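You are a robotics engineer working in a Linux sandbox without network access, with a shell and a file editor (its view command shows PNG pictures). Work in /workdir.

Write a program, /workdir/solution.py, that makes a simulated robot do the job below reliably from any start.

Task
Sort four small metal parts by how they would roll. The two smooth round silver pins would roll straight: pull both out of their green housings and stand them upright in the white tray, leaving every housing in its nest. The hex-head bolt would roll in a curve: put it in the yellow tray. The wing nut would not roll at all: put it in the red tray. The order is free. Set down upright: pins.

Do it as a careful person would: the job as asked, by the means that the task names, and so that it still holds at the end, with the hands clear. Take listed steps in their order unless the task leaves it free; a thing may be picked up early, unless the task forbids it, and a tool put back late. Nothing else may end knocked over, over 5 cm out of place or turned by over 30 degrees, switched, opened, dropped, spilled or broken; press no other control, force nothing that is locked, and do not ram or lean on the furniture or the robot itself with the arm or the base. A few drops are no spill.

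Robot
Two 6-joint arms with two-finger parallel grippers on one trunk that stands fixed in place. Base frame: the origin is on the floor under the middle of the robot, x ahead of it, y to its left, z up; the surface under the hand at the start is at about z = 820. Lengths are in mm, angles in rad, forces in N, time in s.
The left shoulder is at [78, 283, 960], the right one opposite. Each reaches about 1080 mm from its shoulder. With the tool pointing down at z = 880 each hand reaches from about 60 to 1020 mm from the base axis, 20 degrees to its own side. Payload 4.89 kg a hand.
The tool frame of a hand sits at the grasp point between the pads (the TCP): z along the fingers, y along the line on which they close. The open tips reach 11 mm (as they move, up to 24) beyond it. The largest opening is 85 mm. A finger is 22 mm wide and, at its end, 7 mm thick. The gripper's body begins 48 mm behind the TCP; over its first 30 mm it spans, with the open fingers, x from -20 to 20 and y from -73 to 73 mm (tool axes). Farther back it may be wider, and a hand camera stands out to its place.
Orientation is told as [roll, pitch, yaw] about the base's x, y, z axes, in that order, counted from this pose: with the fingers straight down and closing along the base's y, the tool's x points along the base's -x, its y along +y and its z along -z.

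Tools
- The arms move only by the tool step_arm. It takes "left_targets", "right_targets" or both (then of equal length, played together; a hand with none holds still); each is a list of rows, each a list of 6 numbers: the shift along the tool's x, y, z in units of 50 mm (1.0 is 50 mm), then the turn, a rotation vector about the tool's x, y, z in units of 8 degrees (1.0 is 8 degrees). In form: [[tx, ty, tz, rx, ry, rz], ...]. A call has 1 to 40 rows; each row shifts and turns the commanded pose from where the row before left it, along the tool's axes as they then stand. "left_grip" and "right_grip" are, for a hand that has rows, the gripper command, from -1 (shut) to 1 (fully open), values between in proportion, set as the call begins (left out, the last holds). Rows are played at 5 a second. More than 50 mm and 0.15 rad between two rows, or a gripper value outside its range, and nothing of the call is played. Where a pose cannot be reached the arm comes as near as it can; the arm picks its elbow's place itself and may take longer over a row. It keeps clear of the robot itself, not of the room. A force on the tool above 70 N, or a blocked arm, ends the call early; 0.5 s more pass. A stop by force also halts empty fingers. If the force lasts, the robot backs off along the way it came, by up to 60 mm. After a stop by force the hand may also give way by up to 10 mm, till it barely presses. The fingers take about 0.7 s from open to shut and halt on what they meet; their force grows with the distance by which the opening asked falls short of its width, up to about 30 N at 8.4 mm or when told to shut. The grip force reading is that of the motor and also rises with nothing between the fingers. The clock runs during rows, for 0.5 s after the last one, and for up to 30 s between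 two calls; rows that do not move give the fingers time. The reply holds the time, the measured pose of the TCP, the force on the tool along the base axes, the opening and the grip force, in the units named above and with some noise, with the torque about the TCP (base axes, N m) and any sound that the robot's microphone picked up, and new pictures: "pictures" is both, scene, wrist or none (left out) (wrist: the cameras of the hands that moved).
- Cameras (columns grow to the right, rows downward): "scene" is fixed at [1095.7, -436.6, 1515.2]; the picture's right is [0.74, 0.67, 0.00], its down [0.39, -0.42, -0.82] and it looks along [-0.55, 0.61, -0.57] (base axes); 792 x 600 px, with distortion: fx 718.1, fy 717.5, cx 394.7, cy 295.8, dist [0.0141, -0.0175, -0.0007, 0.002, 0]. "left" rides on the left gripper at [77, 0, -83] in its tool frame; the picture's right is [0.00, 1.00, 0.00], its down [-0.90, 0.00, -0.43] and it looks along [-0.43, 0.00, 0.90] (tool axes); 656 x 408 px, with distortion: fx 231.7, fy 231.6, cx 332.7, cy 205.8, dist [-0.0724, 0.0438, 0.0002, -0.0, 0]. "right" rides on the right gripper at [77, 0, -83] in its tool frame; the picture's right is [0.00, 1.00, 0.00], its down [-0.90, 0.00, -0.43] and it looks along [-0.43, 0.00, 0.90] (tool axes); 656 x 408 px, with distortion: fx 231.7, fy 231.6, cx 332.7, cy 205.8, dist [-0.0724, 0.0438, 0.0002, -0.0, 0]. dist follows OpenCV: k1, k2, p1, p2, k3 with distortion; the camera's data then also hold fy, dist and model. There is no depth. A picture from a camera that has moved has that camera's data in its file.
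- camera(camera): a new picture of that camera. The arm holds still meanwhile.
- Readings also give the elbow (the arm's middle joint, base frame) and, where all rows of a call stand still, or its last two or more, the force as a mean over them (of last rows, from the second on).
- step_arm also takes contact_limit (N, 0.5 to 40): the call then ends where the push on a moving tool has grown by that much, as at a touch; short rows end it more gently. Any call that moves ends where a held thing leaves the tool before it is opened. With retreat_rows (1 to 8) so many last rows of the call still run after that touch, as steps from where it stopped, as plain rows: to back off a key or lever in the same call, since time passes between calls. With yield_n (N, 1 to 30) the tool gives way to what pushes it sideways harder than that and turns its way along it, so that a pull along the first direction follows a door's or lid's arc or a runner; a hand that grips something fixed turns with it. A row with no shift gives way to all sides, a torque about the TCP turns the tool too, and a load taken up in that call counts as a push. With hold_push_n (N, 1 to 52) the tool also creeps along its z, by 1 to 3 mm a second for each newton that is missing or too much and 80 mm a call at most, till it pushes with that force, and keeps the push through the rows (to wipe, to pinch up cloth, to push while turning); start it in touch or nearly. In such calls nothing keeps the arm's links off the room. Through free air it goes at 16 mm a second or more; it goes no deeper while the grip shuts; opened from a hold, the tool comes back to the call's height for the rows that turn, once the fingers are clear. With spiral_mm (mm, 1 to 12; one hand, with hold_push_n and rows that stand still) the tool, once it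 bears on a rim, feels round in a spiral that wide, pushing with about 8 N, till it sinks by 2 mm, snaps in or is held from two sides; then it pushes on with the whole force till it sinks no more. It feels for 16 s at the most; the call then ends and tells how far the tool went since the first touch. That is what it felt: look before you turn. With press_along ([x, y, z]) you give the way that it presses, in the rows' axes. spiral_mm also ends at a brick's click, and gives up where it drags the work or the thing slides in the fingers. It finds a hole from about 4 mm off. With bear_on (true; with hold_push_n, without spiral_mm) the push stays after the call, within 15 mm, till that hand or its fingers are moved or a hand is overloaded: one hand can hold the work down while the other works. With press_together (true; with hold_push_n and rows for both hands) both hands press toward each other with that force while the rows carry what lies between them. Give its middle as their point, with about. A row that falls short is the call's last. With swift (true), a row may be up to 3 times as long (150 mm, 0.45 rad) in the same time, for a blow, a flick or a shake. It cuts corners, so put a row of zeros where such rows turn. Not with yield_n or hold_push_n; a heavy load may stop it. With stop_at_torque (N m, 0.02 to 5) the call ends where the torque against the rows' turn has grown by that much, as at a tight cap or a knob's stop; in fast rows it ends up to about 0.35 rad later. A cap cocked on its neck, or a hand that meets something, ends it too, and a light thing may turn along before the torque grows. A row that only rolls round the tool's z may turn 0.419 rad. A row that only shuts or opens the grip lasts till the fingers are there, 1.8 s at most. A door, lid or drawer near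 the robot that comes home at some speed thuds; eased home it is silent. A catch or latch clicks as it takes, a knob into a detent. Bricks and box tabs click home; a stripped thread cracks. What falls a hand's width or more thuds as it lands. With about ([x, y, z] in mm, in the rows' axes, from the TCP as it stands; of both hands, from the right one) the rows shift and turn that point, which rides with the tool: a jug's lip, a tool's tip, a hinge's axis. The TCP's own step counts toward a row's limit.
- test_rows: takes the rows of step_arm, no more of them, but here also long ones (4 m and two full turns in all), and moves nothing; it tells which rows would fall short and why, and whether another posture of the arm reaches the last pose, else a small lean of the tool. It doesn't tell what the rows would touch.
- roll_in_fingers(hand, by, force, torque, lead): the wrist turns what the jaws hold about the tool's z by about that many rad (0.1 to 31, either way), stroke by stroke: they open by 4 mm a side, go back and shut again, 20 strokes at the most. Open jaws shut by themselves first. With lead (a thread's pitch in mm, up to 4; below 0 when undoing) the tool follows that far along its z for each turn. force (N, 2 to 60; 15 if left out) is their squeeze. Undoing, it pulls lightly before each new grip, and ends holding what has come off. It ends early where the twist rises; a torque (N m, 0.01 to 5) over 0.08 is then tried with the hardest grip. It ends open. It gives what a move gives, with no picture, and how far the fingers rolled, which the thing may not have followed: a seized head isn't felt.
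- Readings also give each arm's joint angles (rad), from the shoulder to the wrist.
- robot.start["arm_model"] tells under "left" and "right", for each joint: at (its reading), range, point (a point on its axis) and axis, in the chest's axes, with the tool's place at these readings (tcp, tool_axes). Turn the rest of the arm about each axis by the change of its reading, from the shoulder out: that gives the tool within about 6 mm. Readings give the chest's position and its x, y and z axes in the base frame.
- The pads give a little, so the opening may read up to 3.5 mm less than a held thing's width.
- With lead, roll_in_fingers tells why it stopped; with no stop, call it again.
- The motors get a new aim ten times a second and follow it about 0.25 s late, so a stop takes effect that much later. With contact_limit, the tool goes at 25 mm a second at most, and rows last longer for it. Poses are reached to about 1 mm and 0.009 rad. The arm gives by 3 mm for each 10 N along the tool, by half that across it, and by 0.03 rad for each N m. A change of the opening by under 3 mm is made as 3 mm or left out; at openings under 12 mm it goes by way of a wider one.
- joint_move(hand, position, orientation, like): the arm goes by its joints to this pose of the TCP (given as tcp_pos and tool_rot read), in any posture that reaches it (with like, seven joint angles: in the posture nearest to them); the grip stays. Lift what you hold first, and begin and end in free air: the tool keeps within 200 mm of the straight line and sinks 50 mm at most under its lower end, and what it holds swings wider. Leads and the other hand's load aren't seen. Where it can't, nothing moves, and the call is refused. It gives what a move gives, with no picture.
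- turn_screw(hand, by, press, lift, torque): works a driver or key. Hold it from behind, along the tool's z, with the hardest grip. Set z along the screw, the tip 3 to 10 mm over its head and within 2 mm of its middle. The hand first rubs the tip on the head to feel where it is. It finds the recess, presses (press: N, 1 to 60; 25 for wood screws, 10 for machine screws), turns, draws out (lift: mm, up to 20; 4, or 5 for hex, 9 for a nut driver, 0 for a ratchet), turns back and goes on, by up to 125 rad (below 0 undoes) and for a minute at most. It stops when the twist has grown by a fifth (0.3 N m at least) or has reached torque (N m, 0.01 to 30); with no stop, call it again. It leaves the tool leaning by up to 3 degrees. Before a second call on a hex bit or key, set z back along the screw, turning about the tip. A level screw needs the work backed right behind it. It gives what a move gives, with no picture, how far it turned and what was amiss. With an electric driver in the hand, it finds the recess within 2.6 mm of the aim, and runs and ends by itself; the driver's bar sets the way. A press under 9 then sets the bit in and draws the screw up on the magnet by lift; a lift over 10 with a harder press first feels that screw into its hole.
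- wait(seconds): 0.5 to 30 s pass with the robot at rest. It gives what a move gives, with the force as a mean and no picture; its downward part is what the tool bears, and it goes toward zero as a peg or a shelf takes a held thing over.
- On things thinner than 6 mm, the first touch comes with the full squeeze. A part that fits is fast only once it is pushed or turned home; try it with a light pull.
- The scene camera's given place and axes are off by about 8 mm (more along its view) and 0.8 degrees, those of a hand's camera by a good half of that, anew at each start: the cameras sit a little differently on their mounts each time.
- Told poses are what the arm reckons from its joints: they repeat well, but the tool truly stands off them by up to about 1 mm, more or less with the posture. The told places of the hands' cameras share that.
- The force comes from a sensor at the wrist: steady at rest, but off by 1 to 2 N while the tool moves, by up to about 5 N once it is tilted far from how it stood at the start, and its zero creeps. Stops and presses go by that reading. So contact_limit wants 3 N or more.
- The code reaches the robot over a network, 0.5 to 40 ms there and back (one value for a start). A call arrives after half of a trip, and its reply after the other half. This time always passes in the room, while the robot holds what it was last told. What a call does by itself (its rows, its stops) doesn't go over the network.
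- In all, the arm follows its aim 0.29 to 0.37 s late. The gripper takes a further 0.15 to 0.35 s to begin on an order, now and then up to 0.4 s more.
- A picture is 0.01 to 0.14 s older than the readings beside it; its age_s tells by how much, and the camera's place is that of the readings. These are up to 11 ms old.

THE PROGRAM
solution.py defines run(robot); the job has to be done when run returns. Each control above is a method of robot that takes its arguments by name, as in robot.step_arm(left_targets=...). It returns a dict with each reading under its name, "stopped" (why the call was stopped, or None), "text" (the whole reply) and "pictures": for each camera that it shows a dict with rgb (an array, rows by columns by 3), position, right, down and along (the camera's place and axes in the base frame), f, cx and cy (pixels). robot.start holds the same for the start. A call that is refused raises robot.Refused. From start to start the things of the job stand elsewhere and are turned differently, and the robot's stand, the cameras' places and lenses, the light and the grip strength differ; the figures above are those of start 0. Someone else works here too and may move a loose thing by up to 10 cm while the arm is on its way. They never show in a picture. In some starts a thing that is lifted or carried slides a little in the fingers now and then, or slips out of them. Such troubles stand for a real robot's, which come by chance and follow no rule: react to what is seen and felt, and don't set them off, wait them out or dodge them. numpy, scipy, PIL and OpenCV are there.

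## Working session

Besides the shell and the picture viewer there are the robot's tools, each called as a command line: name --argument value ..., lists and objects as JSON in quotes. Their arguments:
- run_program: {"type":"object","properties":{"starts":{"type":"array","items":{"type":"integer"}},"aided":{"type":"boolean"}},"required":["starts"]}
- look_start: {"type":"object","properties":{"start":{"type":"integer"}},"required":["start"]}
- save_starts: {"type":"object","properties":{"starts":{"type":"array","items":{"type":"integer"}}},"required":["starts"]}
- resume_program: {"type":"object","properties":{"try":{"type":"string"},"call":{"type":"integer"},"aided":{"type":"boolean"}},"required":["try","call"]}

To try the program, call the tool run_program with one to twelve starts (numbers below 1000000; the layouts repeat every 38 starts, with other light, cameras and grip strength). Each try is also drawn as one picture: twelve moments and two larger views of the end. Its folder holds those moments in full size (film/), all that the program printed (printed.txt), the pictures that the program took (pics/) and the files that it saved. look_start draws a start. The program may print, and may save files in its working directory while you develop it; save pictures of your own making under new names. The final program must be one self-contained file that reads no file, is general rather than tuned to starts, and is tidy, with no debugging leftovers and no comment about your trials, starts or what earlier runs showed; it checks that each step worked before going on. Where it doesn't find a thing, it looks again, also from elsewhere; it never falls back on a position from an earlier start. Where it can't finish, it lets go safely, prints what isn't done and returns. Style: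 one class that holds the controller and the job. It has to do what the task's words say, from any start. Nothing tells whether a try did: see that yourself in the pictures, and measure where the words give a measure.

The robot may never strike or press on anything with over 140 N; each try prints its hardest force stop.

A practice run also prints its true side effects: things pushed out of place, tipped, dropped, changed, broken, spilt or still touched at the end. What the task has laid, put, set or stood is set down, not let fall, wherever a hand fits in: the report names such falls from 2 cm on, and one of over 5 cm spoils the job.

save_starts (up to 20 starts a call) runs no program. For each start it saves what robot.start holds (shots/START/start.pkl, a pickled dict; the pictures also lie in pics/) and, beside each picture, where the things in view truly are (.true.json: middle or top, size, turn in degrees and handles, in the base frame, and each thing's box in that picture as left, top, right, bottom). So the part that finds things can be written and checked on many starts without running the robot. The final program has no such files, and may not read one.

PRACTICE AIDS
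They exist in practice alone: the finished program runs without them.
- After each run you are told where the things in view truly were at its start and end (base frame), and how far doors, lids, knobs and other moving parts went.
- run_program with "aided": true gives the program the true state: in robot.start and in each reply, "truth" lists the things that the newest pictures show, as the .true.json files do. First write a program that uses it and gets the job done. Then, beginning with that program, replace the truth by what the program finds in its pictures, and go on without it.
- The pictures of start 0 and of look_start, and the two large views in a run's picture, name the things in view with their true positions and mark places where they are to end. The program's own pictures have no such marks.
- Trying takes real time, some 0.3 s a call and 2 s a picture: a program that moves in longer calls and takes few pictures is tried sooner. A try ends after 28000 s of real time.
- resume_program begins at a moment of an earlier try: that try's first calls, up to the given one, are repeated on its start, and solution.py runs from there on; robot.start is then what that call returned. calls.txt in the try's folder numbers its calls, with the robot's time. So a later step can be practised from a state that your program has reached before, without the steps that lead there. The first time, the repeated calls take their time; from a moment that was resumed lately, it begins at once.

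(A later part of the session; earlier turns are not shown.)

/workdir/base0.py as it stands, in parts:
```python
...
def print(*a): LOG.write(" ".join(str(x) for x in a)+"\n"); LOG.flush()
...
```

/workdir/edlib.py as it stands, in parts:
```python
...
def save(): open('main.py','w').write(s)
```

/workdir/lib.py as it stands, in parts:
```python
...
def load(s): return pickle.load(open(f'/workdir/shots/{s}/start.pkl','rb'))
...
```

run_program --starts '[4029,4031,4032,4033,4034,4035,4036,4037,4038,4039,4040,4041]'

```text
start 4029: the program ran to its end; ended at 202 s after 133 calls; force stops 0; side effects: none; picture: runs/034_start4029/film.png
truly, at the start (base frame, mm): short aluminium pin middle [871.0, 29.0, 911.0], turned -90.0 degrees; pass tray top [590.0, -95.0, 822.0], turned -90.0 degrees; short aluminium pin middle [972.0, 29.0, 911.0], turned -90.0 degrees; bolt middle [314.0, 159.0, 829.0], turned -103.0 degrees; hold tray middle [590.0, 45.0, 837.0], turned -90.0 degrees; wing nut middle [338.0, -193.0, 830.0], turned -11.0 degrees; reject tray middle [590.0, -235.0, 837.0], turned -90.0 degrees; recipe dial middle [555.0, 217.0, 880.0], turned to -45.0 degrees (shut -45.0, open 45.0); beacon switch middle [555.0, 272.0, 880.0], turned to 90.0 degrees (shut 0.0, open 90.0); inspect button middle [555.0, 162.0, 880.0], slid to -0.0 (shut 0.0, open 4.0); camera switch middle [555.0, 325.0, 880.0], turned to 90.0 degrees (shut 0.0, open 90.0); pin block middle [585.0, -375.0, 832.0], turned 0.0 degrees; pass tray middle [590.0, -95.0, 837.0], turned -90.0 degrees; bearing housing middle [772.0, -236.0, 898.0], turned -91.0 degrees; bearing housing middle [772.0, -318.0, 898.0], turned -90.0 degrees; laptop power plug middle [540.0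, -497.0, 865.0], turned 90.0 degrees
truly, at the end (base frame, mm): short aluminium pin middle [550.0, -95.0, 848.0], turned -91.0 degrees; pass tray top [590.0, -95.0, 822.0], turned -90.0 degrees; short aluminium pin middle [630.0, -96.0, 848.0], turned -90.0 degrees; bolt middle [591.0, 38.0, 833.0], turned -91.0 degrees; hold tray middle [590.0, 45.0, 837.0], turned -90.0 degrees; wing nut middle [588.0, -236.0, 834.0], turned 0.0 degrees; reject tray middle [590.0, -235.0, 837.0], turned -90.0 degrees; bearing housing middle [772.0, -131.0, 897.0], turned -90.0 degrees; bearing housing middle [871.0, -132.0, 897.0], turned -90.0 degrees; bearing housing middle [772.0, -236.0, 898.0], turned -91.0 degrees; bearing housing middle [871.0, -236.0, 898.0], turned -90.0 degrees; bearing housing middle [772.0, -52.0, 897.0], turned -90.0 degrees; bearing housing middle [871.0, -51.0, 897.0], turned -90.0 degrees; bearing housing middle [772.0, -318.0, 898.0], turned -90.0 degrees; bearing housing middle [972.0, -131.0, 897.0], turned -90.0 degrees; bearing housing middle [871.0, -318.0, 898.0], turned -90.0 degrees
truly, parts that move: recipe dial turns from -45 (shut) to 45 (open) degrees: -45 at the start, -45 to -45 on the way, -45 at the end; beacon switch turns from 0 (shut) to 90 (open) degrees: 90 at the start, 90 to 90 on the way, 90 at the end; inspect button slides from 0 (shut) to 4 (open) mm: -0 at the start, -0 to -0 on the way, -0 at the end; camera switch turns from 0 (shut) to 90 (open) degrees: 90 at the start, 90 to 90 on the way, 90 at the end
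done

start 4031: the program ran to its end; ended at 202 s after 134 calls; force stops 0; side effects: none; picture: runs/034_start4031/film.png
truly, at the start (base frame, mm): short aluminium pin middle [871.0, 179.0, 911.0], turned -90.0 degrees; pass tray top [590.0, 55.0, 822.0], turned -90.0 degrees; short aluminium pin middle [972.0, 179.0, 911.0], turned -90.0 degrees; bolt middle [411.0, 221.0, 829.0], turned 112.0 degrees; hold tray middle [590.0, 195.0, 837.0], turned -90.0 degrees; wing nut middle [348.0, -23.0, 830.0], turned 110.0 degrees; reject tray middle [590.0, -85.0, 837.0], turned -90.0 degrees; inspect button middle [555.0, 312.0, 880.0], slid to -0.0 (shut 0.0, open 4.0); recipe dial middle [555.0, 367.0, 880.0], turned to -45.0 degrees (shut -45.0, open 45.0); beacon switch middle [555.0, 422.0, 880.0], turned to 90.0 degrees (shut 0.0, open 90.0); camera switch middle [555.0, 475.0, 880.0], turned to 90.0 degrees (shut 0.0, open 90.0); bearing housing middle [772.0, 179.0, 897.0], turned -91.0 degrees; pass tray middle [590.0, 55.0, 837.0], turned -90.0 degrees; laptop power plug middle [540.0, -347.0, 865.0], turned 90.0 degrees; pin block middle [585.0, -225.0, 832.0], turned 0.0 degrees; bearing housing middle [772.0, 98.0, 897.0], turned -90.0 degrees
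truly, at the end (base frame, mm): short aluminium pin middle [547.0, 54.0, 848.0], turned -90.0 degrees; pass tray top [590.0, 55.0, 822.0], turned -90.0 degrees; short aluminium pin middle [628.0, 54.0, 848.0], turned -90.0 degrees; bolt middle [591.0, 198.0, 833.0], turned 89.0 degrees; hold tray middle [590.0, 195.0, 837.0], turned -90.0 degrees; wing nut middle [588.0, -86.0, 834.0], turned -179.0 degrees; reject tray middle [590.0, -85.0, 837.0], turned -90.0 degrees; bearing housing middle [772.0, 19.0, 897.0], turned -90.0 degrees; bearing housing middle [871.0, 18.0, 897.0], turned -90.0 degrees; bearing housing middle [772.0, -86.0, 898.0], turned -91.0 degrees; bearing housing middle [871.0, -86.0, 898.0], turned -90.0 degrees; bearing housing middle [772.0, 98.0, 897.0], turned -90.0 degrees; bearing housing middle [871.0, 99.0, 897.0], turned -90.0 degrees; bearing housing middle [772.0, -168.0, 898.0], turned -90.0 degrees; bearing housing middle [871.0, -168.0, 898.0], turned -90.0 degrees; bearing housing middle [972.0, 19.0, 897.0], turned -90.0 degrees
truly, parts that move: inspect button slides from 0 (shut) to 4 (open) mm: -0 at the start, -0 to -0 on the way, -0 at the end; recipe dial turns from -45 (shut) to 45 (open) degrees: -45 at the start, -45 to -45 on the way, -45 at the end; beacon switch turns from 0 (shut) to 90 (open) degrees: 90 at the start, 90 to 90 on the way, 90 at the end; camera switch turns from 0 (shut) to 90 (open) degrees: 90 at the start, 90 to 90 on the way, 90 at the end
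done

start 4032: the program ran to its end; ended at 206 s after 134 calls; force stops 0; side effects: none; picture: runs/034_start4032/film.png
truly, at the start (base frame, mm): short aluminium pin middle [871.0, 129.0, 911.0], turned -90.0 degrees; pass tray top [590.0, 5.0, 822.0], turned -90.0 degrees; short aluminium pin middle [972.0, 129.0, 911.0], turned -90.0 degrees; bolt middle [422.0, 217.0, 829.0], turned 77.0 degrees; hold tray middle [590.0, 145.0, 837.0], turned -90.0 degrees; wing nut middle [406.0, -18.0, 830.0], turned 120.0 degrees; reject tray middle [590.0, -135.0, 837.0], turned -90.0 degrees; inspect button middle [555.0, 262.0, 880.0], slid to -0.0 (shut 0.0, open 4.0); recipe dial middle [555.0, 317.0, 880.0], turned to -45.0 degrees (shut -45.0, open 45.0); bearing housing middle [772.0, -136.0, 898.0], turned -91.0 degrees; beacon switch middle [555.0, 372.0, 880.0], turned to 90.0 degrees (shut 0.0, open 90.0); bearing housing middle [772.0, -218.0, 898.0], turned -90.0 degrees; pin block middle [585.0, -275.0, 832.0], turned 0.0 degrees; pass tray middle [590.0, 5.0, 837.0], turned -90.0 degrees; bearing housing middle [772.0, -31.0, 897.0], turned -90.0 degrees; camera switch middle [555.0, 425.0, 880.0], turned to 90.0 degrees (shut 0.0, open 90.0)
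truly, at the end (base frame, mm): short aluminium pin middle [549.0, 5.0, 848.0], turned -90.0 degrees; pass tray top [590.0, 5.0, 822.0], turned -90.0 degrees; short aluminium pin middle [629.0, 5.0, 848.0], turned -91.0 degrees; bolt middle [592.0, 142.0, 833.0], turned 89.0 degrees; hold tray middle [590.0, 145.0, 837.0], turned -90.0 degrees; wing nut middle [589.0, -135.0, 834.0], turned -180.0 degrees; reject tray middle [590.0, -135.0, 837.0], turned -90.0 degrees; bearing housing middle [772.0, -31.0, 897.0], turned -90.0 degrees; bearing housing middle [871.0, -31.0, 897.0], turned -90.0 degrees; bearing housing middle [772.0, -136.0, 898.0], turned -91.0 degrees; bearing housing middle [871.0, -136.0, 898.0], turned -90.0 degrees; bearing housing middle [772.0, 49.0, 897.0], turned -90.0 degrees; bearing housing middle [871.0, 49.0, 897.0], turned -90.0 degrees; bearing housing middle [772.0, -218.0, 898.0], turned -90.0 degrees; bearing housing middle [871.0, -218.0, 898.0], turned -90.0 degrees; bearing housing middle [972.0, -31.0, 897.0], turned -90.0 degrees
truly, parts that move: inspect button slides from 0 (shut) to 4 (open) mm: -0 at the start, -0 to -0 on the way, -0 at the end; recipe dial turns from -45 (shut) to 45 (open) degrees: -45 at the start, -45 to -45 on the way, -45 at the end; beacon switch turns from 0 (shut) to 90 (open) degrees: 90 at the start, 90 to 90 on the way, 90 at the end; camera switch turns from 0 (shut) to 90 (open) degrees: 90 at the start, 90 to 90 on the way, 90 at the end
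done

start 4033: the program ran to its end; ended at 207 s after 136 calls; force stops 0; side effects: none; picture: runs/034_start4033/film.png
truly, at the start (base frame, mm): short aluminium pin middle [871.0, 129.0, 911.0], turned -90.0 degrees; pass tray top [590.0, 5.0, 822.0], turned -90.0 degrees; short aluminium pin middle [972.0, 129.0, 911.0], turned -90.0 degrees; bolt middle [377.0, 175.0, 829.0], turned 121.0 degrees; hold tray middle [590.0, 145.0, 837.0], turned -90.0 degrees; wing nut middle [335.0, -12.0, 830.0], turned -131.0 degrees; reject tray middle [553.0, -141.0, 837.0], turned -93.0 degrees; inspect button middle [555.0, 262.0, 880.0], slid to -0.0 (shut 0.0, open 4.0); recipe dial middle [555.0, 317.0, 880.0], turned to -45.0 degrees (shut -45.0, open 45.0); beacon switch middle [555.0, 372.0, 880.0], turned to 90.0 degrees (shut 0.0, open 90.0); camera switch middle [555.0, 425.0, 880.0], turned to 90.0 degrees (shut 0.0, open 90.0); pin block middle [585.0, -275.0, 832.0], turned 0.0 degrees; bearing housing middle [772.0, -136.0, 898.0], turned -91.0 degrees; bearing housing middle [772.0, -218.0, 898.0], turned -90.0 degrees; laptop power plug middle [540.0, -397.0, 865.0], turned 90.0 degrees; bearing housing middle [772.0, 129.0, 897.0], turned -91.0 degrees
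truly, at the end (base frame, mm): short aluminium pin middle [551.0, 4.0, 848.0], turned -90.0 degrees; pass tray top [591.0, 5.0, 822.0], turned -90.0 degrees; short aluminium pin middle [631.0, 4.0, 848.0], turned -90.0 degrees; bolt middle [593.0, 148.0, 833.0], turned 89.0 degrees; hold tray middle [590.0, 145.0, 837.0], turned -90.0 degrees; wing nut middle [553.0, -142.0, 834.0], turned -180.0 degrees; reject tray middle [553.0, -141.0, 837.0], turned -93.0 degrees; bearing housing middle [772.0, -31.0, 897.0], turned -90.0 degrees; bearing housing middle [871.0, -32.0, 897.0], turned -90.0 degrees; bearing housing middle [772.0, -136.0, 898.0], turned -91.0 degrees; bearing housing middle [871.0, -136.0, 898.0], turned -90.0 degrees; bearing housing middle [772.0, 48.0, 897.0], turned -90.0 degrees; bearing housing middle [871.0, 49.0, 897.0], turned -90.0 degrees; bearing housing middle [772.0, -218.0, 898.0], turned -90.0 degrees; bearing housing middle [871.0, -218.0, 898.0], turned -90.0 degrees; bearing housing middle [972.0, -31.0, 897.0], turned -90.0 degrees
truly, parts that move: inspect button slides from 0 (shut) to 4 (open) mm: -0 at the start, -0 to -0 on the way, -0 at the end; recipe dial turns from -45 (shut) to 45 (open) degrees: -45 at the start, -45 to -45 on the way, -45 at the end; beacon switch turns from 0 (shut) to 90 (open) degrees: 90 at the start, 90 to 90 on the way, 90 at the end; camera switch turns from 0 (shut) to 90 (open) degrees: 90 at the start, 90 to 90 on the way, 90 at the end
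done

start 4034: the program ran to its end; ended at 231 s after 149 calls; force stops 0; side effects: none; picture: runs/034_start4034/film.png
truly, at the start (base frame, mm): short aluminium pin middle [871.0, 129.0, 911.0], turned -90.0 degrees; pass tray top [590.0, 5.0, 822.0], turned -90.0 degrees; short aluminium pin middle [972.0, 129.0, 911.0], turned -90.0 degrees; bolt middle [370.0, 57.0, 829.0], turned 88.0 degrees; hold tray middle [608.0, 167.0, 839.0], turned -90.0 degrees; wing nut middle [430.0, -103.0, 830.0], turned 19.0 degrees; reject tray middle [590.0, -135.0, 837.0], turned -90.0 degrees; inspect button middle [555.0, 262.0, 880.0], slid to -0.0 (shut 0.0, open 4.0); recipe dial middle [555.0, 317.0, 880.0], turned to -45.0 degrees (shut -45.0, open 45.0); beacon switch middle [555.0, 372.0, 880.0], turned to 90.0 degrees (shut 0.0, open 90.0); camera switch middle [555.0, 425.0, 880.0], turned to 90.0 degrees (shut 0.0, open 90.0); laptop power plug middle [540.0, -397.0, 865.0], turned 90.0 degrees; pin block middle [585.0, -275.0, 832.0], turned 0.0 degrees; bearing housing middle [772.0, -218.0, 898.0], turned -90.0 degrees; bearing housing middle [772.0, -136.0, 898.0], turned -91.0 degrees; bearing housing middle [772.0, -298.0, 898.0], turned -90.0 degrees
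truly, at the end (base frame, mm): short aluminium pin middle [546.0, 3.0, 848.0], turned -90.0 degrees; pass tray top [590.0, 5.0, 822.0], turned -90.0 degrees; short aluminium pin middle [625.0, 2.0, 848.0], turned -92.0 degrees; bolt middle [605.0, 161.0, 834.0], turned 89.0 degrees; hold tray middle [609.0, 166.0, 839.0], turned -89.0 degrees; wing nut middle [587.0, -134.0, 834.0], turned -1.0 degrees; reject tray middle [590.0, -135.0, 837.0], turned -90.0 degrees; bearing housing middle [772.0, -31.0, 897.0], turned -90.0 degrees; bearing housing middle [871.0, -32.0, 897.0], turned -90.0 degrees; bearing housing middle [772.0, -136.0, 898.0], turned -91.0 degrees; bearing housing middle [871.0, -136.0, 898.0], turned -90.0 degrees; bearing housing middle [772.0, 48.0, 897.0], turned -90.0 degrees; bearing housing middle [871.0, 49.0, 897.0], turned -90.0 degrees; bearing housing middle [772.0, -218.0, 898.0], turned -90.0 degrees; bearing housing middle [871.0, -218.0, 898.0], turned -90.0 degrees; bearing housing middle [972.0, -31.0, 897.0], turned -90.0 degrees
truly, parts that move: inspect button slides from 0 (shut) to 4 (open) mm: -0 at the start, -0 to -0 on the way, -0 at the end; recipe dial turns from -45 (shut) to 45 (open) degrees: -45 at the start, -45 to -45 on the way, -45 at the end; beacon switch turns from 0 (shut) to 90 (open) degrees: 90 at the start, 90 to 90 on the way, 90 at the end; camera switch turns from 0 (shut) to 90 (open) degrees: 90 at the start, 90 to 90 on the way, 90 at the end
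bolt: the fingers are empty
done

start 4035: the program ran to its end; ended at 347 s after 210 calls; force stops 0; side effects: none; picture: runs/034_start4035/film.png
truly, at the start (base frame, mm): short aluminium pin middle [871.0, 129.0, 911.0], turned -90.0 degrees; pass tray top [590.0, 5.0, 822.0], turned -90.0 degrees; short aluminium pin middle [972.0, 129.0, 911.0], turned -90.0 degrees; bolt middle [248.0, -35.0, 829.0], turned 114.0 degrees; hold tray middle [590.0, 145.0, 837.0], turned -90.0 degrees; wing nut middle [336.0, -70.0, 830.0], turned -156.0 degrees; reject tray middle [590.0, -135.0, 837.0], turned -90.0 degrees; inspect button middle [555.0, 262.0, 880.0], slid to -0.0 (shut 0.0, open 4.0); recipe dial middle [555.0, 317.0, 880.0], turned to -45.0 degrees (shut -45.0, open 45.0); beacon switch middle [555.0, 372.0, 880.0], turned to 90.0 degrees (shut 0.0, open 90.0); camera switch middle [555.0, 425.0, 880.0], turned to 90.0 degrees (shut 0.0, open 90.0); pass tray middle [590.0, 5.0, 837.0], turned -90.0 degrees; bearing housing middle [772.0, 129.0, 897.0], turned -91.0 degrees; pin block middle [585.0, -275.0, 832.0], turned 0.0 degrees; laptop power plug middle [540.0, -397.0, 865.0], turned 90.0 degrees; bearing housing middle [772.0, -136.0, 898.0], turned -91.0 degrees
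truly, at the end (base frame, mm): short aluminium pin middle [548.0, 5.0, 848.0], turned -90.0 degrees; pass tray top [590.0, 5.0, 822.0], turned -90.0 degrees; short aluminium pin middle [628.0, 4.0, 848.0], turned -90.0 degrees; bolt middle [476.0, 162.0, 826.0], turned 115.0 degrees; hold tray middle [590.0, 145.0, 837.0], turned -90.0 degrees; wing nut middle [589.0, -134.0, 834.0], turned 179.0 degrees; reject tray middle [590.0, -135.0, 837.0], turned -90.0 degrees; bearing housing middle [772.0, -31.0, 897.0], turned -90.0 degrees; bearing housing middle [871.0, -31.0, 897.0], turned -90.0 degrees; bearing housing middle [772.0, -136.0, 898.0], turned -91.0 degrees; bearing housing middle [871.0, -136.0, 898.0], turned -90.0 degrees; bearing housing middle [772.0, 49.0, 897.0], turned -90.0 degrees; bearing housing middle [871.0, 49.0, 897.0], turned -90.0 degrees; bearing housing middle [772.0, -218.0, 898.0], turned -90.0 degrees; bearing housing middle [871.0, -218.0, 898.0], turned -90.0 degrees; bearing housing middle [972.0, -31.0, 897.0], turned -90.0 degrees
truly, parts that move: inspect button slides from 0 (shut) to 4 (open) mm: -0 at the start, -0 to -0 on the way, -0 at the end; recipe dial turns from -45 (shut) to 45 (open) degrees: -45 at the start, -45 to -45 on the way, -45 at the end; beacon switch turns from 0 (shut) to 90 (open) degrees: 90 at the start, 90 to 90 on the way, 90 at the end; camera switch turns from 0 (shut) to 90 (open) degrees: 90 at the start, 90 to 90 on the way, 90 at the end
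bolt: the fingers are empty
bolt: a finger landed on something
the fingers cannot get at the bolt
the fingers cannot get at the bolt
the fingers cannot get at the bolt
not done: bolt

start 4036: the program ran to its end; ended at 201 s after 134 calls; force stops 0; side effects: none; picture: runs/034_start4036/film.png
truly, at the start (base frame, mm): short aluminium pin middle [871.0, 129.0, 911.0], turned -90.0 degrees; pass tray top [590.0, 5.0, 822.0], turned -90.0 degrees; short aluminium pin middle [972.0, 129.0, 911.0], turned -90.0 degrees; bolt middle [405.0, 173.0, 829.0], turned 9.0 degrees; hold tray middle [590.0, 145.0, 837.0], turned -90.0 degrees; wing nut middle [404.0, -52.0, 830.0], turned 130.0 degrees; reject tray middle [617.0, -136.0, 837.0], turned -89.0 degrees; inspect button middle [555.0, 262.0, 880.0], slid to -0.0 (shut 0.0, open 4.0); recipe dial middle [555.0, 317.0, 880.0], turned to -45.0 degrees (shut -45.0, open 45.0); beacon switch middle [555.0, 372.0, 880.0], turned to 90.0 degrees (shut 0.0, open 90.0); camera switch middle [555.0, 425.0, 880.0], turned to 90.0 degrees (shut 0.0, open 90.0); bearing housing middle [772.0, -136.0, 898.0], turned -91.0 degrees; pin block middle [585.0, -275.0, 832.0], turned 0.0 degrees; pass tray middle [590.0, 5.0, 837.0], turned -90.0 degrees; bearing housing middle [772.0, -218.0, 898.0], turned -90.0 degrees; bearing housing middle [772.0, 129.0, 897.0], turned -91.0 degrees
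truly, at the end (base frame, mm): short aluminium pin middle [548.0, 3.0, 848.0], turned -90.0 degrees; pass tray top [590.0, 5.0, 822.0], turned -90.0 degrees; short aluminium pin middle [628.0, 3.0, 848.0], turned -90.0 degrees; bolt middle [591.0, 142.0, 833.0], turned 89.0 degrees; hold tray middle [590.0, 145.0, 837.0], turned -90.0 degrees; wing nut middle [614.0, -136.0, 834.0], turned 180.0 degrees; reject tray middle [617.0, -136.0, 837.0], turned -89.0 degrees; bearing housing middle [772.0, -31.0, 897.0], turned -90.0 degrees; bearing housing middle [871.0, -31.0, 897.0], turned -90.0 degrees; bearing housing middle [772.0, -136.0, 898.0], turned -91.0 degrees; bearing housing middle [871.0, -136.0, 898.0], turned -90.0 degrees; bearing housing middle [772.0, 49.0, 897.0], turned -90.0 degrees; bearing housing middle [871.0, 49.0, 897.0], turned -90.0 degrees; bearing housing middle [772.0, -218.0, 898.0], turned -90.0 degrees; bearing housing middle [972.0, -31.0, 897.0], turned -90.0 degrees; bearing housing middle [871.0, -218.0, 898.0], turned -90.0 degrees
truly, parts that move: inspect button slides from 0 (shut) to 4 (open) mm: -0 at the start, -0 to -0 on the way, -0 at the end; recipe dial turns from -45 (shut) to 45 (open) degrees: -45 at the start, -45 to -45 on the way, -45 at the end; beacon switch turns from 0 (shut) to 90 (open) degrees: 90 at the start, 90 to 90 on the way, 90 at the end; camera switch turns from 0 (shut) to 90 (open) degrees: 90 at the start, 90 to 90 on the way, 90 at the end
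done

start 4037: the program ran to its end; ended at 214 s after 140 calls; force stops 0; side effects: none; picture: runs/034_start4037/film.png
truly, at the start (base frame, mm): short aluminium pin middle [871.0, 129.0, 911.0], turned -90.0 degrees; pass tray top [590.0, 5.0, 822.0], turned -90.0 degrees; short aluminium pin middle [972.0, 129.0, 911.0], turned -90.0 degrees; bolt middle [265.0, -27.0, 829.0], turned 52.0 degrees; hold tray middle [590.0, 145.0, 837.0], turned -90.0 degrees; wing nut middle [406.0, -35.0, 830.0], turned -160.0 degrees; reject tray middle [590.0, -135.0, 837.0], turned -90.0 degrees; inspect button middle [555.0, 262.0, 880.0], slid to -0.0 (shut 0.0, open 4.0); recipe dial middle [555.0, 317.0, 880.0], turned to -45.0 degrees (shut -45.0, open 45.0); beacon switch middle [555.0, 372.0, 880.0], turned to 90.0 degrees (shut 0.0, open 90.0); camera switch middle [555.0, 425.0, 880.0], turned to 90.0 degrees (shut 0.0, open 90.0); laptop power plug middle [540.0, -397.0, 865.0], turned 90.0 degrees; pin block middle [585.0, -275.0, 832.0], turned 0.0 degrees; bearing housing middle [772.0, -218.0, 898.0], turned -90.0 degrees; bearing housing middle [772.0, -298.0, 898.0], turned -90.0 degrees; camera data plug middle [540.0, -483.0, 877.0], turned 90.0 degrees
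truly, at the end (base frame, mm): short aluminium pin middle [549.0, 4.0, 848.0], turned -90.0 degrees; pass tray top [590.0, 5.0, 822.0], turned -90.0 degrees; short aluminium pin middle [628.0, 4.0, 848.0], turned -91.0 degrees; bolt middle [591.0, 141.0, 833.0], turned 89.0 degrees; hold tray middle [590.0, 145.0, 837.0], turned -90.0 degrees; wing nut middle [584.0, -135.0, 834.0], turned 180.0 degrees; reject tray middle [590.0, -135.0, 837.0], turned -90.0 degrees; bearing housing middle [772.0, -31.0, 897.0], turned -90.0 degrees; bearing housing middle [871.0, -32.0, 897.0], turned -90.0 degrees; bearing housing middle [772.0, -136.0, 898.0], turned -91.0 degrees; bearing housing middle [871.0, -136.0, 898.0], turned -90.0 degrees; bearing housing middle [772.0, 48.0, 897.0], turned -90.0 degrees; bearing housing middle [871.0, 49.0, 897.0], turned -90.0 degrees; bearing housing middle [772.0, -218.0, 898.0], turned -90.0 degrees; bearing housing middle [871.0, -218.0, 898.0], turned -90.0 degrees; bearing housing middle [972.0, -31.0, 897.0], turned -90.0 degrees
truly, parts that move: inspect button slides from 0 (shut) to 4 (open) mm: -0 at the start, -0 to -0 on the way, -0 at the end; recipe dial turns from -45 (shut) to 45 (open) degrees: -45 at the start, -45 to -45 on the way, -45 at the end; beacon switch turns from 0 (shut) to 90 (open) degrees: 90 at the start, 90 to 90 on the way, 90 at the end; camera switch turns from 0 (shut) to 90 (open) degrees: 90 at the start, 90 to 90 on the way, 90 at the end
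done

start 4038: the program ran to its end; ended at 537 s after 279 calls; force stops 0; side effects: short pin tipped; picture: runs/034_start4038/film.png
truly, at the start (base frame, mm): short aluminium pin middle [871.0, 129.0, 911.0], turned -90.0 degrees; pass tray top [590.0, 5.0, 822.0], turned -90.0 degrees; short aluminium pin middle [972.0, 129.0, 911.0], turned -90.0 degrees; bolt middle [379.0, 14.0, 829.0], turned 89.0 degrees; hold tray middle [590.0, 145.0, 837.0], turned -90.0 degrees; wing nut middle [429.0, -30.0, 830.0], turned -77.0 degrees; reject tray middle [590.0, -135.0, 837.0], turned -90.0 degrees; inspect button middle [555.0, 262.0, 880.0], slid to -0.0 (shut 0.0, open 4.0); recipe dial middle [555.0, 317.0, 880.0], turned to -45.0 degrees (shut -45.0, open 45.0); beacon switch middle [555.0, 372.0, 880.0], turned to 90.0 degrees (shut 0.0, open 90.0); camera switch middle [555.0, 425.0, 880.0], turned to 90.0 degrees (shut 0.0, open 90.0); pass tray middle [590.0, 5.0, 837.0], turned -90.0 degrees; pin block middle [585.0, -275.0, 832.0], turned 0.0 degrees; bearing housing middle [772.0, -136.0, 898.0], turned -91.0 degrees; laptop power plug middle [540.0, -397.0, 865.0], turned 90.0 degrees; bearing housing middle [772.0, -31.0, 897.0], turned -90.0 degrees
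truly, at the end (base frame, mm): short aluminium pin middle [545.0, 3.0, 848.0], turned -91.0 degrees; pass tray top [590.0, 5.0, 822.0], turned -90.0 degrees; short aluminium pin middle [628.0, 5.0, 848.0], turned 82.0 degrees; bolt middle [590.0, 145.0, 833.0], turned 89.0 degrees; hold tray middle [590.0, 145.0, 837.0], turned -90.0 degrees; wing nut middle [586.0, -135.0, 834.0], turned 0.0 degrees; reject tray middle [590.0, -135.0, 837.0], turned -90.0 degrees; bearing housing middle [772.0, -31.0, 897.0], turned -90.0 degrees; bearing housing middle [871.0, -31.0, 897.0], turned -90.0 degrees; bearing housing middle [772.0, -136.0, 898.0], turned -91.0 degrees; bearing housing middle [871.0, -136.0, 898.0], turned -90.0 degrees; bearing housing middle [772.0, 49.0, 897.0], turned -90.0 degrees; bearing housing middle [869.0, 48.0, 897.0], turned -90.0 degrees; bearing housing middle [772.0, -218.0, 898.0], turned -90.0 degrees; bearing housing middle [871.0, -218.0, 898.0], turned -90.0 degrees; bearing housing middle [972.0, -31.0, 897.0], turned -90.0 degrees
truly, parts that move: inspect button slides from 0 (shut) to 4 (open) mm: -0 at the start, -0 to -0 on the way, -0 at the end; recipe dial turns from -45 (shut) to 45 (open) degrees: -45 at the start, -45 to -45 on the way, -45 at the end; beacon switch turns from 0 (shut) to 90 (open) degrees: 90 at the start, 90 to 90 on the way, 90 at the end; camera switch turns from 0 (shut) to 90 (open) degrees: 90 at the start, 90 to 90 on the way, 90 at the end
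bolt: the fingers are empty
pins: the fingers are empty
pins: the fingers are empty
done

start 4039: the program ran to its end; ended at 208 s after 134 calls; force stops 0; side effects: none; picture: runs/034_start4039/film.png
truly, at the start (base frame, mm): short aluminium pin middle [871.0, 179.0, 911.0], turned -90.0 degrees; pass tray top [590.0, 55.0, 822.0], turned -90.0 degrees; short aluminium pin middle [972.0, 179.0, 911.0], turned -90.0 degrees; bolt middle [368.0, -86.0, 829.0], turned -124.0 degrees; hold tray middle [590.0, 195.0, 837.0], turned -90.0 degrees; wing nut middle [326.0, -26.0, 830.0], turned -149.0 degrees; reject tray middle [590.0, -85.0, 837.0], turned -90.0 degrees; inspect button middle [555.0, 312.0, 880.0], slid to -0.0 (shut 0.0, open 4.0); recipe dial middle [555.0, 367.0, 880.0], turned to -45.0 degrees (shut -45.0, open 45.0); beacon switch middle [555.0, 422.0, 880.0], turned to 90.0 degrees (shut 0.0, open 90.0); camera switch middle [555.0, 475.0, 880.0], turned to 90.0 degrees (shut 0.0, open 90.0); bearing housing middle [772.0, 179.0, 897.0], turned -91.0 degrees; bearing housing middle [772.0, 99.0, 897.0], turned -90.0 degrees; pass tray middle [590.0, 55.0, 837.0], turned -90.0 degrees; laptop power plug middle [540.0, -347.0, 865.0], turned 90.0 degrees; bearing housing middle [772.0, 19.0, 897.0], turned -90.0 degrees
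truly, at the end (base frame, mm): short aluminium pin middle [550.0, 56.0, 848.0], turned -91.0 degrees; pass tray top [590.0, 55.0, 822.0], turned -90.0 degrees; short aluminium pin middle [630.0, 55.0, 848.0], turned -90.0 degrees; bolt middle [591.0, 190.0, 833.0], turned -91.0 degrees; hold tray middle [590.0, 195.0, 837.0], turned -90.0 degrees; wing nut middle [591.0, -84.0, 834.0], turned -179.0 degrees; reject tray middle [590.0, -85.0, 837.0], turned -90.0 degrees; bearing housing middle [772.0, 19.0, 897.0], turned -90.0 degrees; bearing housing middle [871.0, 19.0, 897.0], turned -90.0 degrees; bearing housing middle [772.0, -86.0, 898.0], turned -91.0 degrees; bearing housing middle [871.0, -86.0, 898.0], turned -90.0 degrees; bearing housing middle [772.0, 99.0, 897.0], turned -90.0 degrees; bearing housing middle [871.0, 99.0, 897.0], turned -90.0 degrees; bearing housing middle [772.0, -168.0, 898.0], turned -90.0 degrees; bearing housing middle [871.0, -168.0, 898.0], turned -90.0 degrees; bearing housing middle [972.0, 19.0, 897.0], turned -90.0 degrees
truly, parts that move: inspect button slides from 0 (shut) to 4 (open) mm: -0 at the start, -0 to -0 on the way, -0 at the end; recipe dial turns from -45 (shut) to 45 (open) degrees: -45 at the start, -45 to -45 on the way, -45 at the end; beacon switch turns from 0 (shut) to 90 (open) degrees: 90 at the start, 90 to 90 on the way, 90 at the end; camera switch turns from 0 (shut) to 90 (open) degrees: 90 at the start, 90 to 90 on the way, 90 at the end
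done

start 4040: the program ran to its end; ended at 244 s after 149 calls; force stops 0; side effects: none; picture: runs/034_start4040/film.png
truly, at the start (base frame, mm): short aluminium pin middle [871.0, 179.0, 911.0], turned -90.0 degrees; pass tray top [590.0, 55.0, 822.0], turned -90.0 degrees; short aluminium pin middle [972.0, 179.0, 911.0], turned -90.0 degrees; bolt middle [379.0, 237.0, 829.0], turned 105.0 degrees; hold tray middle [590.0, 195.0, 837.0], turned -90.0 degrees; wing nut middle [329.0, -62.0, 830.0], turned 140.0 degrees; reject tray middle [590.0, -85.0, 837.0], turned -90.0 degrees; inspect button middle [555.0, 312.0, 880.0], slid to -0.0 (shut 0.0, open 4.0); recipe dial middle [555.0, 367.0, 880.0], turned to -45.0 degrees (shut -45.0, open 45.0); beacon switch middle [555.0, 422.0, 880.0], turned to 90.0 degrees (shut 0.0, open 90.0); camera switch middle [555.0, 475.0, 880.0], turned to 90.0 degrees (shut 0.0, open 90.0); pin block middle [585.0, -225.0, 832.0], turned 0.0 degrees; laptop power plug middle [540.0, -347.0, 865.0], turned 90.0 degrees; bearing housing middle [772.0, -168.0, 898.0], turned -90.0 degrees; bearing housing middle [772.0, -248.0, 898.0], turned -90.0 degrees; bearing housing middle [772.0, -86.0, 898.0], turned -91.0 degrees
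truly, at the end (base frame, mm): short aluminium pin middle [546.0, 52.0, 848.0], turned -91.0 degrees; pass tray top [590.0, 55.0, 822.0], turned -90.0 degrees; short aluminium pin middle [626.0, 52.0, 848.0], turned -90.0 degrees; bolt middle [591.0, 196.0, 831.0], turned 86.0 degrees; hold tray middle [590.0, 195.0, 837.0], turned -90.0 degrees; wing nut middle [586.0, -87.0, 834.0], turned -180.0 degrees; reject tray middle [590.0, -85.0, 837.0], turned -90.0 degrees; bearing housing middle [772.0, 19.0, 897.0], turned -90.0 degrees; bearing housing middle [871.0, 19.0, 897.0], turned -90.0 degrees; bearing housing middle [772.0, -86.0, 898.0], turned -91.0 degrees; bearing housing middle [871.0, -86.0, 898.0], turned -90.0 degrees; bearing housing middle [772.0, 99.0, 897.0], turned -90.0 degrees; bearing housing middle [871.0, 99.0, 897.0], turned -90.0 degrees; bearing housing middle [772.0, -168.0, 898.0], turned -90.0 degrees; bearing housing middle [972.0, 19.0, 897.0], turned -90.0 degrees; bearing housing middle [871.0, -168.0, 898.0], turned -90.0 degrees
truly, parts that move: inspect button slides from 0 (shut) to 4 (open) mm: -0 at the start, -0 to -0 on the way, -0 at the end; recipe dial turns from -45 (shut) to 45 (open) degrees: -45 at the start, -45 to -45 on the way, -45 at the end; beacon switch turns from 0 (shut) to 90 (open) degrees: 90 at the start, 90 to 90 on the way, 90 at the end; camera switch turns from 0 (shut) to 90 (open) degrees: 90 at the start, 90 to 90 on the way, 90 at the end
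bolt: the fingers are empty
done

start 4041: the program ran to its end; ended at 204 s after 134 calls; force stops 0; side effects: none; picture: runs/034_start4041/film.png
truly, at the start (base frame, mm): short aluminium pin middle [871.0, 229.0, 911.0], turned -90.0 degrees; pass tray top [590.0, 105.0, 822.0], turned -90.0 degrees; short aluminium pin middle [972.0, 229.0, 911.0], turned -90.0 degrees; bolt middle [353.0, 208.0, 829.0], turned -33.0 degrees; hold tray middle [590.0, 245.0, 837.0], turned -90.0 degrees; wing nut middle [398.0, 46.0, 830.0], turned -112.0 degrees; reject tray middle [590.0, -35.0, 837.0], turned -90.0 degrees; recipe dial middle [555.0, 417.0, 880.0], turned to -45.0 degrees (shut -45.0, open 45.0); inspect button middle [555.0, 362.0, 880.0], slid to -0.0 (shut 0.0, open 4.0); beacon switch middle [555.0, 472.0, 880.0], turned to 90.0 degrees (shut 0.0, open 90.0); camera switch middle [555.0, 525.0, 880.0], turned to 90.0 degrees (shut 0.0, open 90.0); bearing housing middle [772.0, 229.0, 897.0], turned -91.0 degrees; bearing housing middle [906.0, 474.0, 891.0], turned -85.0 degrees; bearing housing middle [772.0, 148.0, 897.0], turned -90.0 degrees; bearing housing middle [871.0, 229.0, 897.0], turned -90.0 degrees; laptop power plug middle [540.0, -297.0, 865.0], turned 90.0 degrees
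truly, at the end (base frame, mm): short aluminium pin middle [547.0, 104.0, 848.0], turned -90.0 degrees; pass tray top [590.0, 105.0, 822.0], turned -90.0 degrees; short aluminium pin middle [628.0, 105.0, 848.0], turned -91.0 degrees; bolt middle [588.0, 245.0, 833.0], turned -92.0 degrees; hold tray middle [590.0, 245.0, 837.0], turned -90.0 degrees; wing nut middle [587.0, -36.0, 834.0], turned 179.0 degrees; reject tray middle [590.0, -35.0, 837.0], turned -90.0 degrees; bearing housing middle [772.0, 69.0, 897.0], turned -90.0 degrees; bearing housing middle [871.0, 68.0, 897.0], turned -90.0 degrees; bearing housing middle [772.0, -36.0, 898.0], turned -91.0 degrees; bearing housing middle [871.0, -36.0, 898.0], turned -90.0 degrees; bearing housing middle [772.0, 148.0, 897.0], turned -90.0 degrees; bearing housing middle [871.0, 149.0, 897.0], turned -90.0 degrees; bearing housing middle [772.0, -118.0, 898.0], turned -90.0 degrees; bearing housing middle [871.0, -118.0, 898.0], turned -90.0 degrees; bearing housing middle [972.0, 69.0, 897.0], turned -90.0 degrees
truly, parts that move: recipe dial turns from -45 (shut) to 45 (open) degrees: -45 at the start, -45 to -45 on the way, -45 at the end; inspect button slides from 0 (shut) to 4 (open) mm: -0 at the start, -0 to -0 on the way, -0 at the end; beacon switch turns from 0 (shut) to 90 (open) degrees: 90 at the start, 90 to 90 on the way, 90 at the end; camera switch turns from 0 (shut) to 90 (open) degrees: 90 at the start, 90 to 90 on the way, 90 at the end
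done
```

View /workdir/runs/034_start4035/film.png

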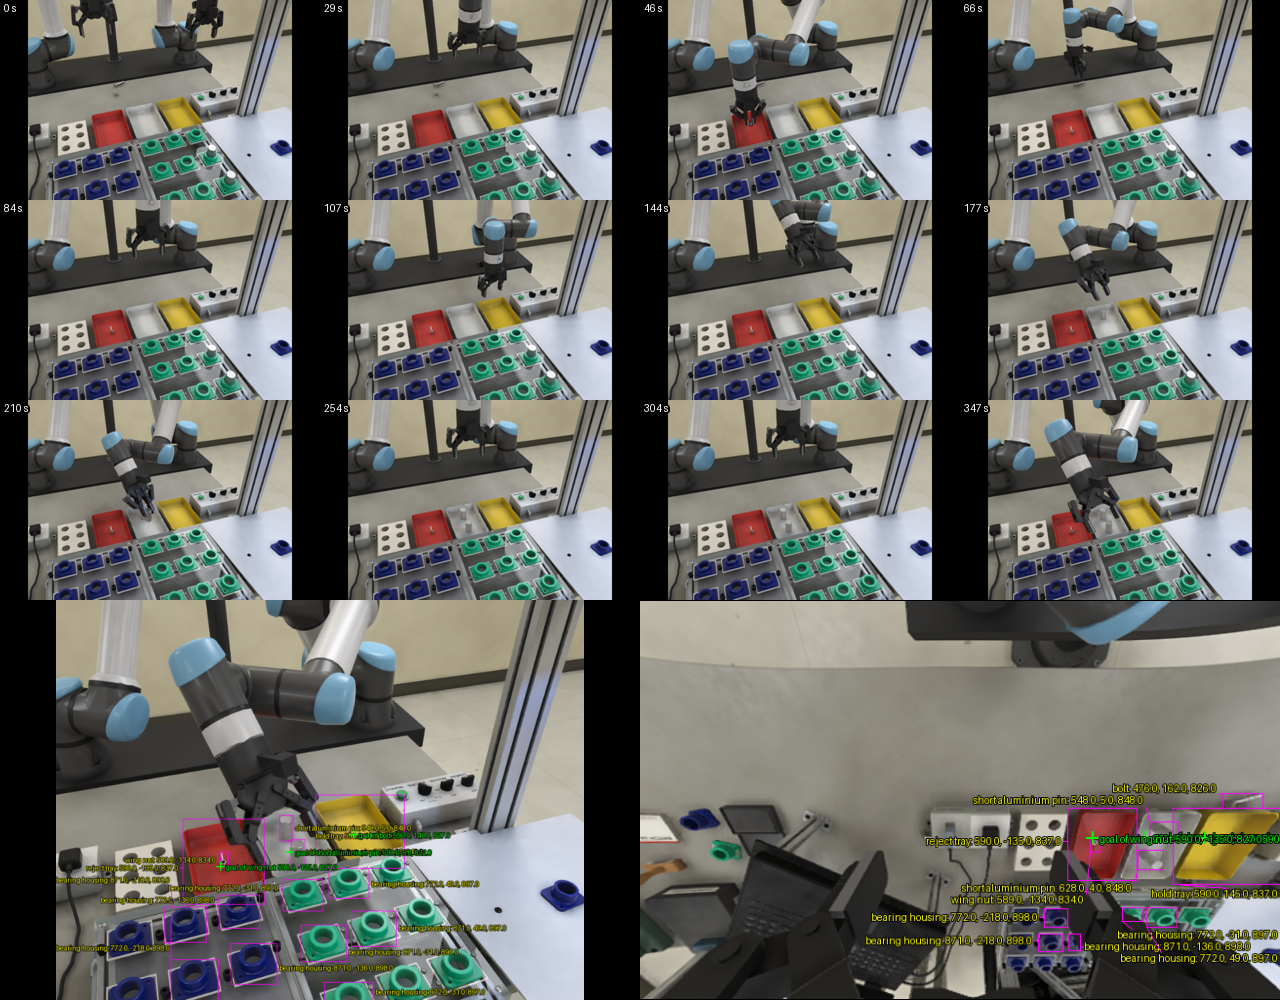

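```bash
cd /workdir && ls runs/034_start4035 runs/034_start4035/pics | head -80; sed -n 1,110p runs/034_start4035/calls.txt | cut -c1-220; cat tail.py; cat xs.sh
```

```text
runs/034_start4035:
calls.txt
film
film.png
pics
printed.txt
solution.py

runs/034_start4035/pics:
000_left.json
000_left.png
000_right.json
000_right.png
000_scene.json
000_scene.png
004_left.json
004_left.png
006_left.json
006_left.png
010_left.json
010_left.png
013_left.json
013_left.png
015_left.json
015_left.png
019_left.json
019_left.png
028_left.json
028_left.png
035_left.json
035_left.png
038_left.json
038_left.png
041_left.json
041_left.png
045_left.json
045_left.png
058_left.json
058_left.png
061_left.json
061_left.png
063_left.json
063_left.png
067_left.json
067_left.png
073_left.json
073_left.png
076_left.json
076_left.png
078_left.json
078_left.png
082_left.json
082_left.png
086_left.json
086_left.png
088_left.json
088_left.png
090_left.json
090_left.png
092_left.json
092_left.png
095_left.json
095_left.png
097_left.json
097_left.png
104_left.json
104_left.png
108_left.json
108_left.png
110_left.json
110_left.png
116_left.json
116_left.png
125_left.json
125_left.png
128_left.json
128_left.png
130_left.json
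130_left.png
137_left.json
1 2.7 s step_arm
2 5.1 s step_arm
3 5.2 s camera
4 7.8 s step_arm
5 7.8 s camera
6 20.1 s step_arm
7 21.7 s step_arm
8 21.7 s camera
9 28.8 s step_arm
10 28.9 s camera
11 32.2 s step_arm
12 32.2 s camera
13 34.5 s step_arm
14 36.7 s step_arm
15 36.7 s camera
16 37.9 s step_arm
17 40.1 s step_arm
18 41.5 s step_arm
19 42.8 s step_arm
20 44.6 s step_arm
21 46.5 s step_arm
22 46.5 s camera
23 47.5 s step_arm
24 49.9 s step_arm
25 51.4 s step_arm
26 52.6 s step_arm
27 54.1 s step_arm
28 54.1 s camera
29 55.2 s step_arm
30 57.4 s step_arm
31 57.5 s camera
32 60.6 s step_arm
33 60.6 s camera
34 63.5 s step_arm
35 65.7 s step_arm
36 65.7 s camera
37 66.8 s step_arm
38 69.0 s step_arm
39 70.4 s step_arm
40 71.7 s step_arm
41 74.5 s step_arm
42 76.0 s wait
43 76.7 s step_arm
44 77.9 s step_arm
45 84.0 s step_arm
46 84.0 s camera
47 93.3 s step_arm
48 93.3 s camera
49 97.7 s step_arm
50 97.7 s camera
51 100.7 s step_arm
52 103.0 s step_arm
53 103.0 s camera
54 106.7 s step_arm
55 108.4 s step_arm
56 109.9 s step_arm
57 111.9 s step_arm
58 111.9 s camera
59 120.7 s step_arm
60 120.7 s camera
61 123.4 s step_arm
62 123.4 s camera
63 126.5 s step_arm
64 128.7 s step_arm
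65 128.7 s camera
66 130.3 s step_arm
67 135.9 s step_arm
68 135.9 s camera
69 137.7 s step_arm
70 137.7 s camera
71 140.2 s step_arm
72 140.2 s camera
73 142.2 s step_arm
74 142.2 s camera
75 143.9 s step_arm
76 143.9 s camera
77 145.9 s step_arm
78 145.9 s camera
79 147.1 s step_arm
80 147.3 s test_rows
81 148.8 s step_arm
82 151.2 s step_arm
83 152.1 s step_arm
84 152.1 s camera
85 153.0 s step_arm
86 154.7 s step_arm
87 156.1 s step_arm
88 156.1 s camera
89 157.5 s step_arm
90 157.5 s camera
91 157.7 s test_rows
92 159.8 s step_arm
93 159.9 s test_rows
94 168.5 s step_arm
95 168.6 s camera
96 169.1 s test_rows
97 172.2 s step_arm
98 174.1 s step_arm
99 175.4 s step_arm
100 176.6 s step_arm
101 177.5 s step_arm
102 178.9 s step_arm
103 178.9 s camera
104 179.9 s step_arm
105 181.8 s step_arm
106 181.8 s camera
107 183.5 s step_arm
108 183.5 s camera
109 185.8 s step_arm
110 186.0 s test_rows


# ======== dev only
import pickle as _pk, time as _tm, sys as _sys
_LOG=open('log.txt','w'); _V=[]
np.set_printoptions(precision=1,suppress=True,linewidth=200)
def log(*a): _LOG.write(' '.join(str(x) for x in a)+'\n'); _LOG.flush()
def _wrap(name,show):
    f=globals()[name]
    def g(*a,**k):
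        r=f(*a,**k)
        if _sys._getframe(1).f_code.co_name!='find_tray': log('   ',name,show(a,r))
        return r
    globals()[name]=g
_wrap('fit_mount',lambda a,r:(r[0],round(r[1],2)))
_wrap('fit_tray',lambda a,r:(a[1],r[0],round(r[1],2)))
_wrap('find_tray',lambda a,r:(a[1],r))
_wrap('find_islands',lambda a,r:[(p[:2],round(np.degrees(p[2])),round(l)) for p,l in r])
_wrap('find_rack',lambda a,r:r)
_wrap('fit_top',lambda a,r:(r[0],round(r[1],2)))
_wrap('fit_pin',lambda a,r:(a[1],'->',r[0].centre,(r[0].axis*100).round(),round(float(r[1]),2)))
class Dev(Sorter):
    def look(self):
        r=self.robot.camera(camera='left'); pic=r['pictures']['left']
        M=np.zeros(4) if self.mount is None else self.mount
        who='/'.join(_sys._getframe(k).f_code.co_name for k in (4,3,2))
        _V.append(dict(tag=who,pic=dict(pic,rgb=cv2.imencode('.png',np.ascontiguousarray(pic['rgb']))[1]),tcp=self.tcp,rot=self.reading['left_tool_rot'],gap=self.gap,M=M,truth=r.get('truth'),trays=dict(self.trays),rack=self.rack))
        self.truth=r.get('truth') or []
        log('LOOK',len(_V)-1,who,[(t['name'][-4:],t['centre'],t['yaw'],t['tilt']) for t in self.truth if t['name'] in('bolt','wing nut','short aluminium pin')])
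        return make_view(pic,self.tcp,self.axes,self.gap,M)
    def play(self,hand,stops,step,**o):
        r=super().play(hand,stops,step,**o); l=self.reading; position,axes=stops[-1]
        if len(stops)>1: log('   via',[tuple(p.round().astype(int).tolist()) for p,_ in stops[::3]])
        log('t%.0f'%l['time_s'],_sys._getframe(1).f_code.co_name,position,np.degrees(tool_angles(axes)).round(),'err',np.array(l[hand+'_tcp_pos'])-position,'F',l[hand+'_wrist_force'],'gap',self.gap,l['left_gripper_force'],(l['stopped'] or '')[:90])
        return r
    def take_pin(self,g,o):
        log('GRASP',g.pin.centre,(g.pin.axis*100).round(),'stands',g.stands,'n',g.pin.number,'rot',np.degrees(tool_angles(g.axes)).round(),'off',g.offset,'open',o,'cost',round(g.cost,2))
        return super().take_pin(g,o)
    def lift_pin(self,g):
        o=g.offset.copy(); r=super().lift_pin(g); log('SLIDE',round(float(np.linalg.norm(g.offset-o)),1),r); return r
    def note_release(self,p,a,falling=True):
        g=self.grasp; super().note_release(p,a,falling)
        if g: log('FOOT',g.pin.number,self.last_known[g.pin.number].centre,'tcp',self.tcp,_sys._getframe(1).f_code.co_name)
def run(robot):
    d=Dev(robot)
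    try: JOB(d)
    finally: _pk.dump(_V,open('log.pkl','wb'))
def JOB(d): d.run()
for d in runs/$1_*; do echo == $d; grep '^X' $d/log.txt | sed 's/array//; s/[()]//g; s/  */ /g; s/\.,/,/g' | cut -c3-110 | tr '\n' '|' | sed 's/|DROP/\nDROP/g'; echo; done
```

```bash
cd /workdir && python3 -c "
from PIL import Image
import glob,json
d='runs/034_start4035/pics/'
fs=['061','063','067','073','076','078']
fs=[f for f in sorted(glob.glob(d+'*_left.png')) if 55<int(f.split('/')[-1][:3])<90]
print(fs)
ims=[Image.open(f) for f in fs[:9]]
W,H=ims[0].size
m=Image.new('RGB',(W*3,H*3))
for i,im in enumerate(ims): m.paste(im,((i%3)*W,(i//3)*H))
m.save('m.png')
for f in fs: print(f[-12:],json.load(open(f[:-3]+'json'))['position'])
"
```

```text
['runs/034_start4035/pics/058_left.png', 'runs/034_start4035/pics/061_left.png', 'runs/034_start4035/pics/063_left.png', 'runs/034_start4035/pics/067_left.png', 'runs/034_start4035/pics/073_left.png', 'runs/034_start4035/pics/076_left.png', 'runs/034_start4035/pics/078_left.png', 'runs/034_start4035/pics/082_left.png', 'runs/034_start4035/pics/086_left.png', 'runs/034_start4035/pics/088_left.png']
058_left.png [483.4, 30.2, 1203.2]
061_left.png [417.0, 50.2, 1180.8]
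063_left.png [460.7, 163.0, 1033.1]
067_left.png [450.5, 235.4, 974.1]
073_left.png [483.9, 30.7, 1203.9]
076_left.png [417.4, 50.6, 1180.6]
078_left.png [460.4, 162.8, 1034.4]
082_left.png [449.9, 235.1, 973.5]
086_left.png [703.7, 83.3, 1143.9]
088_left.png [803.3, -54.4, 1143.9]
```

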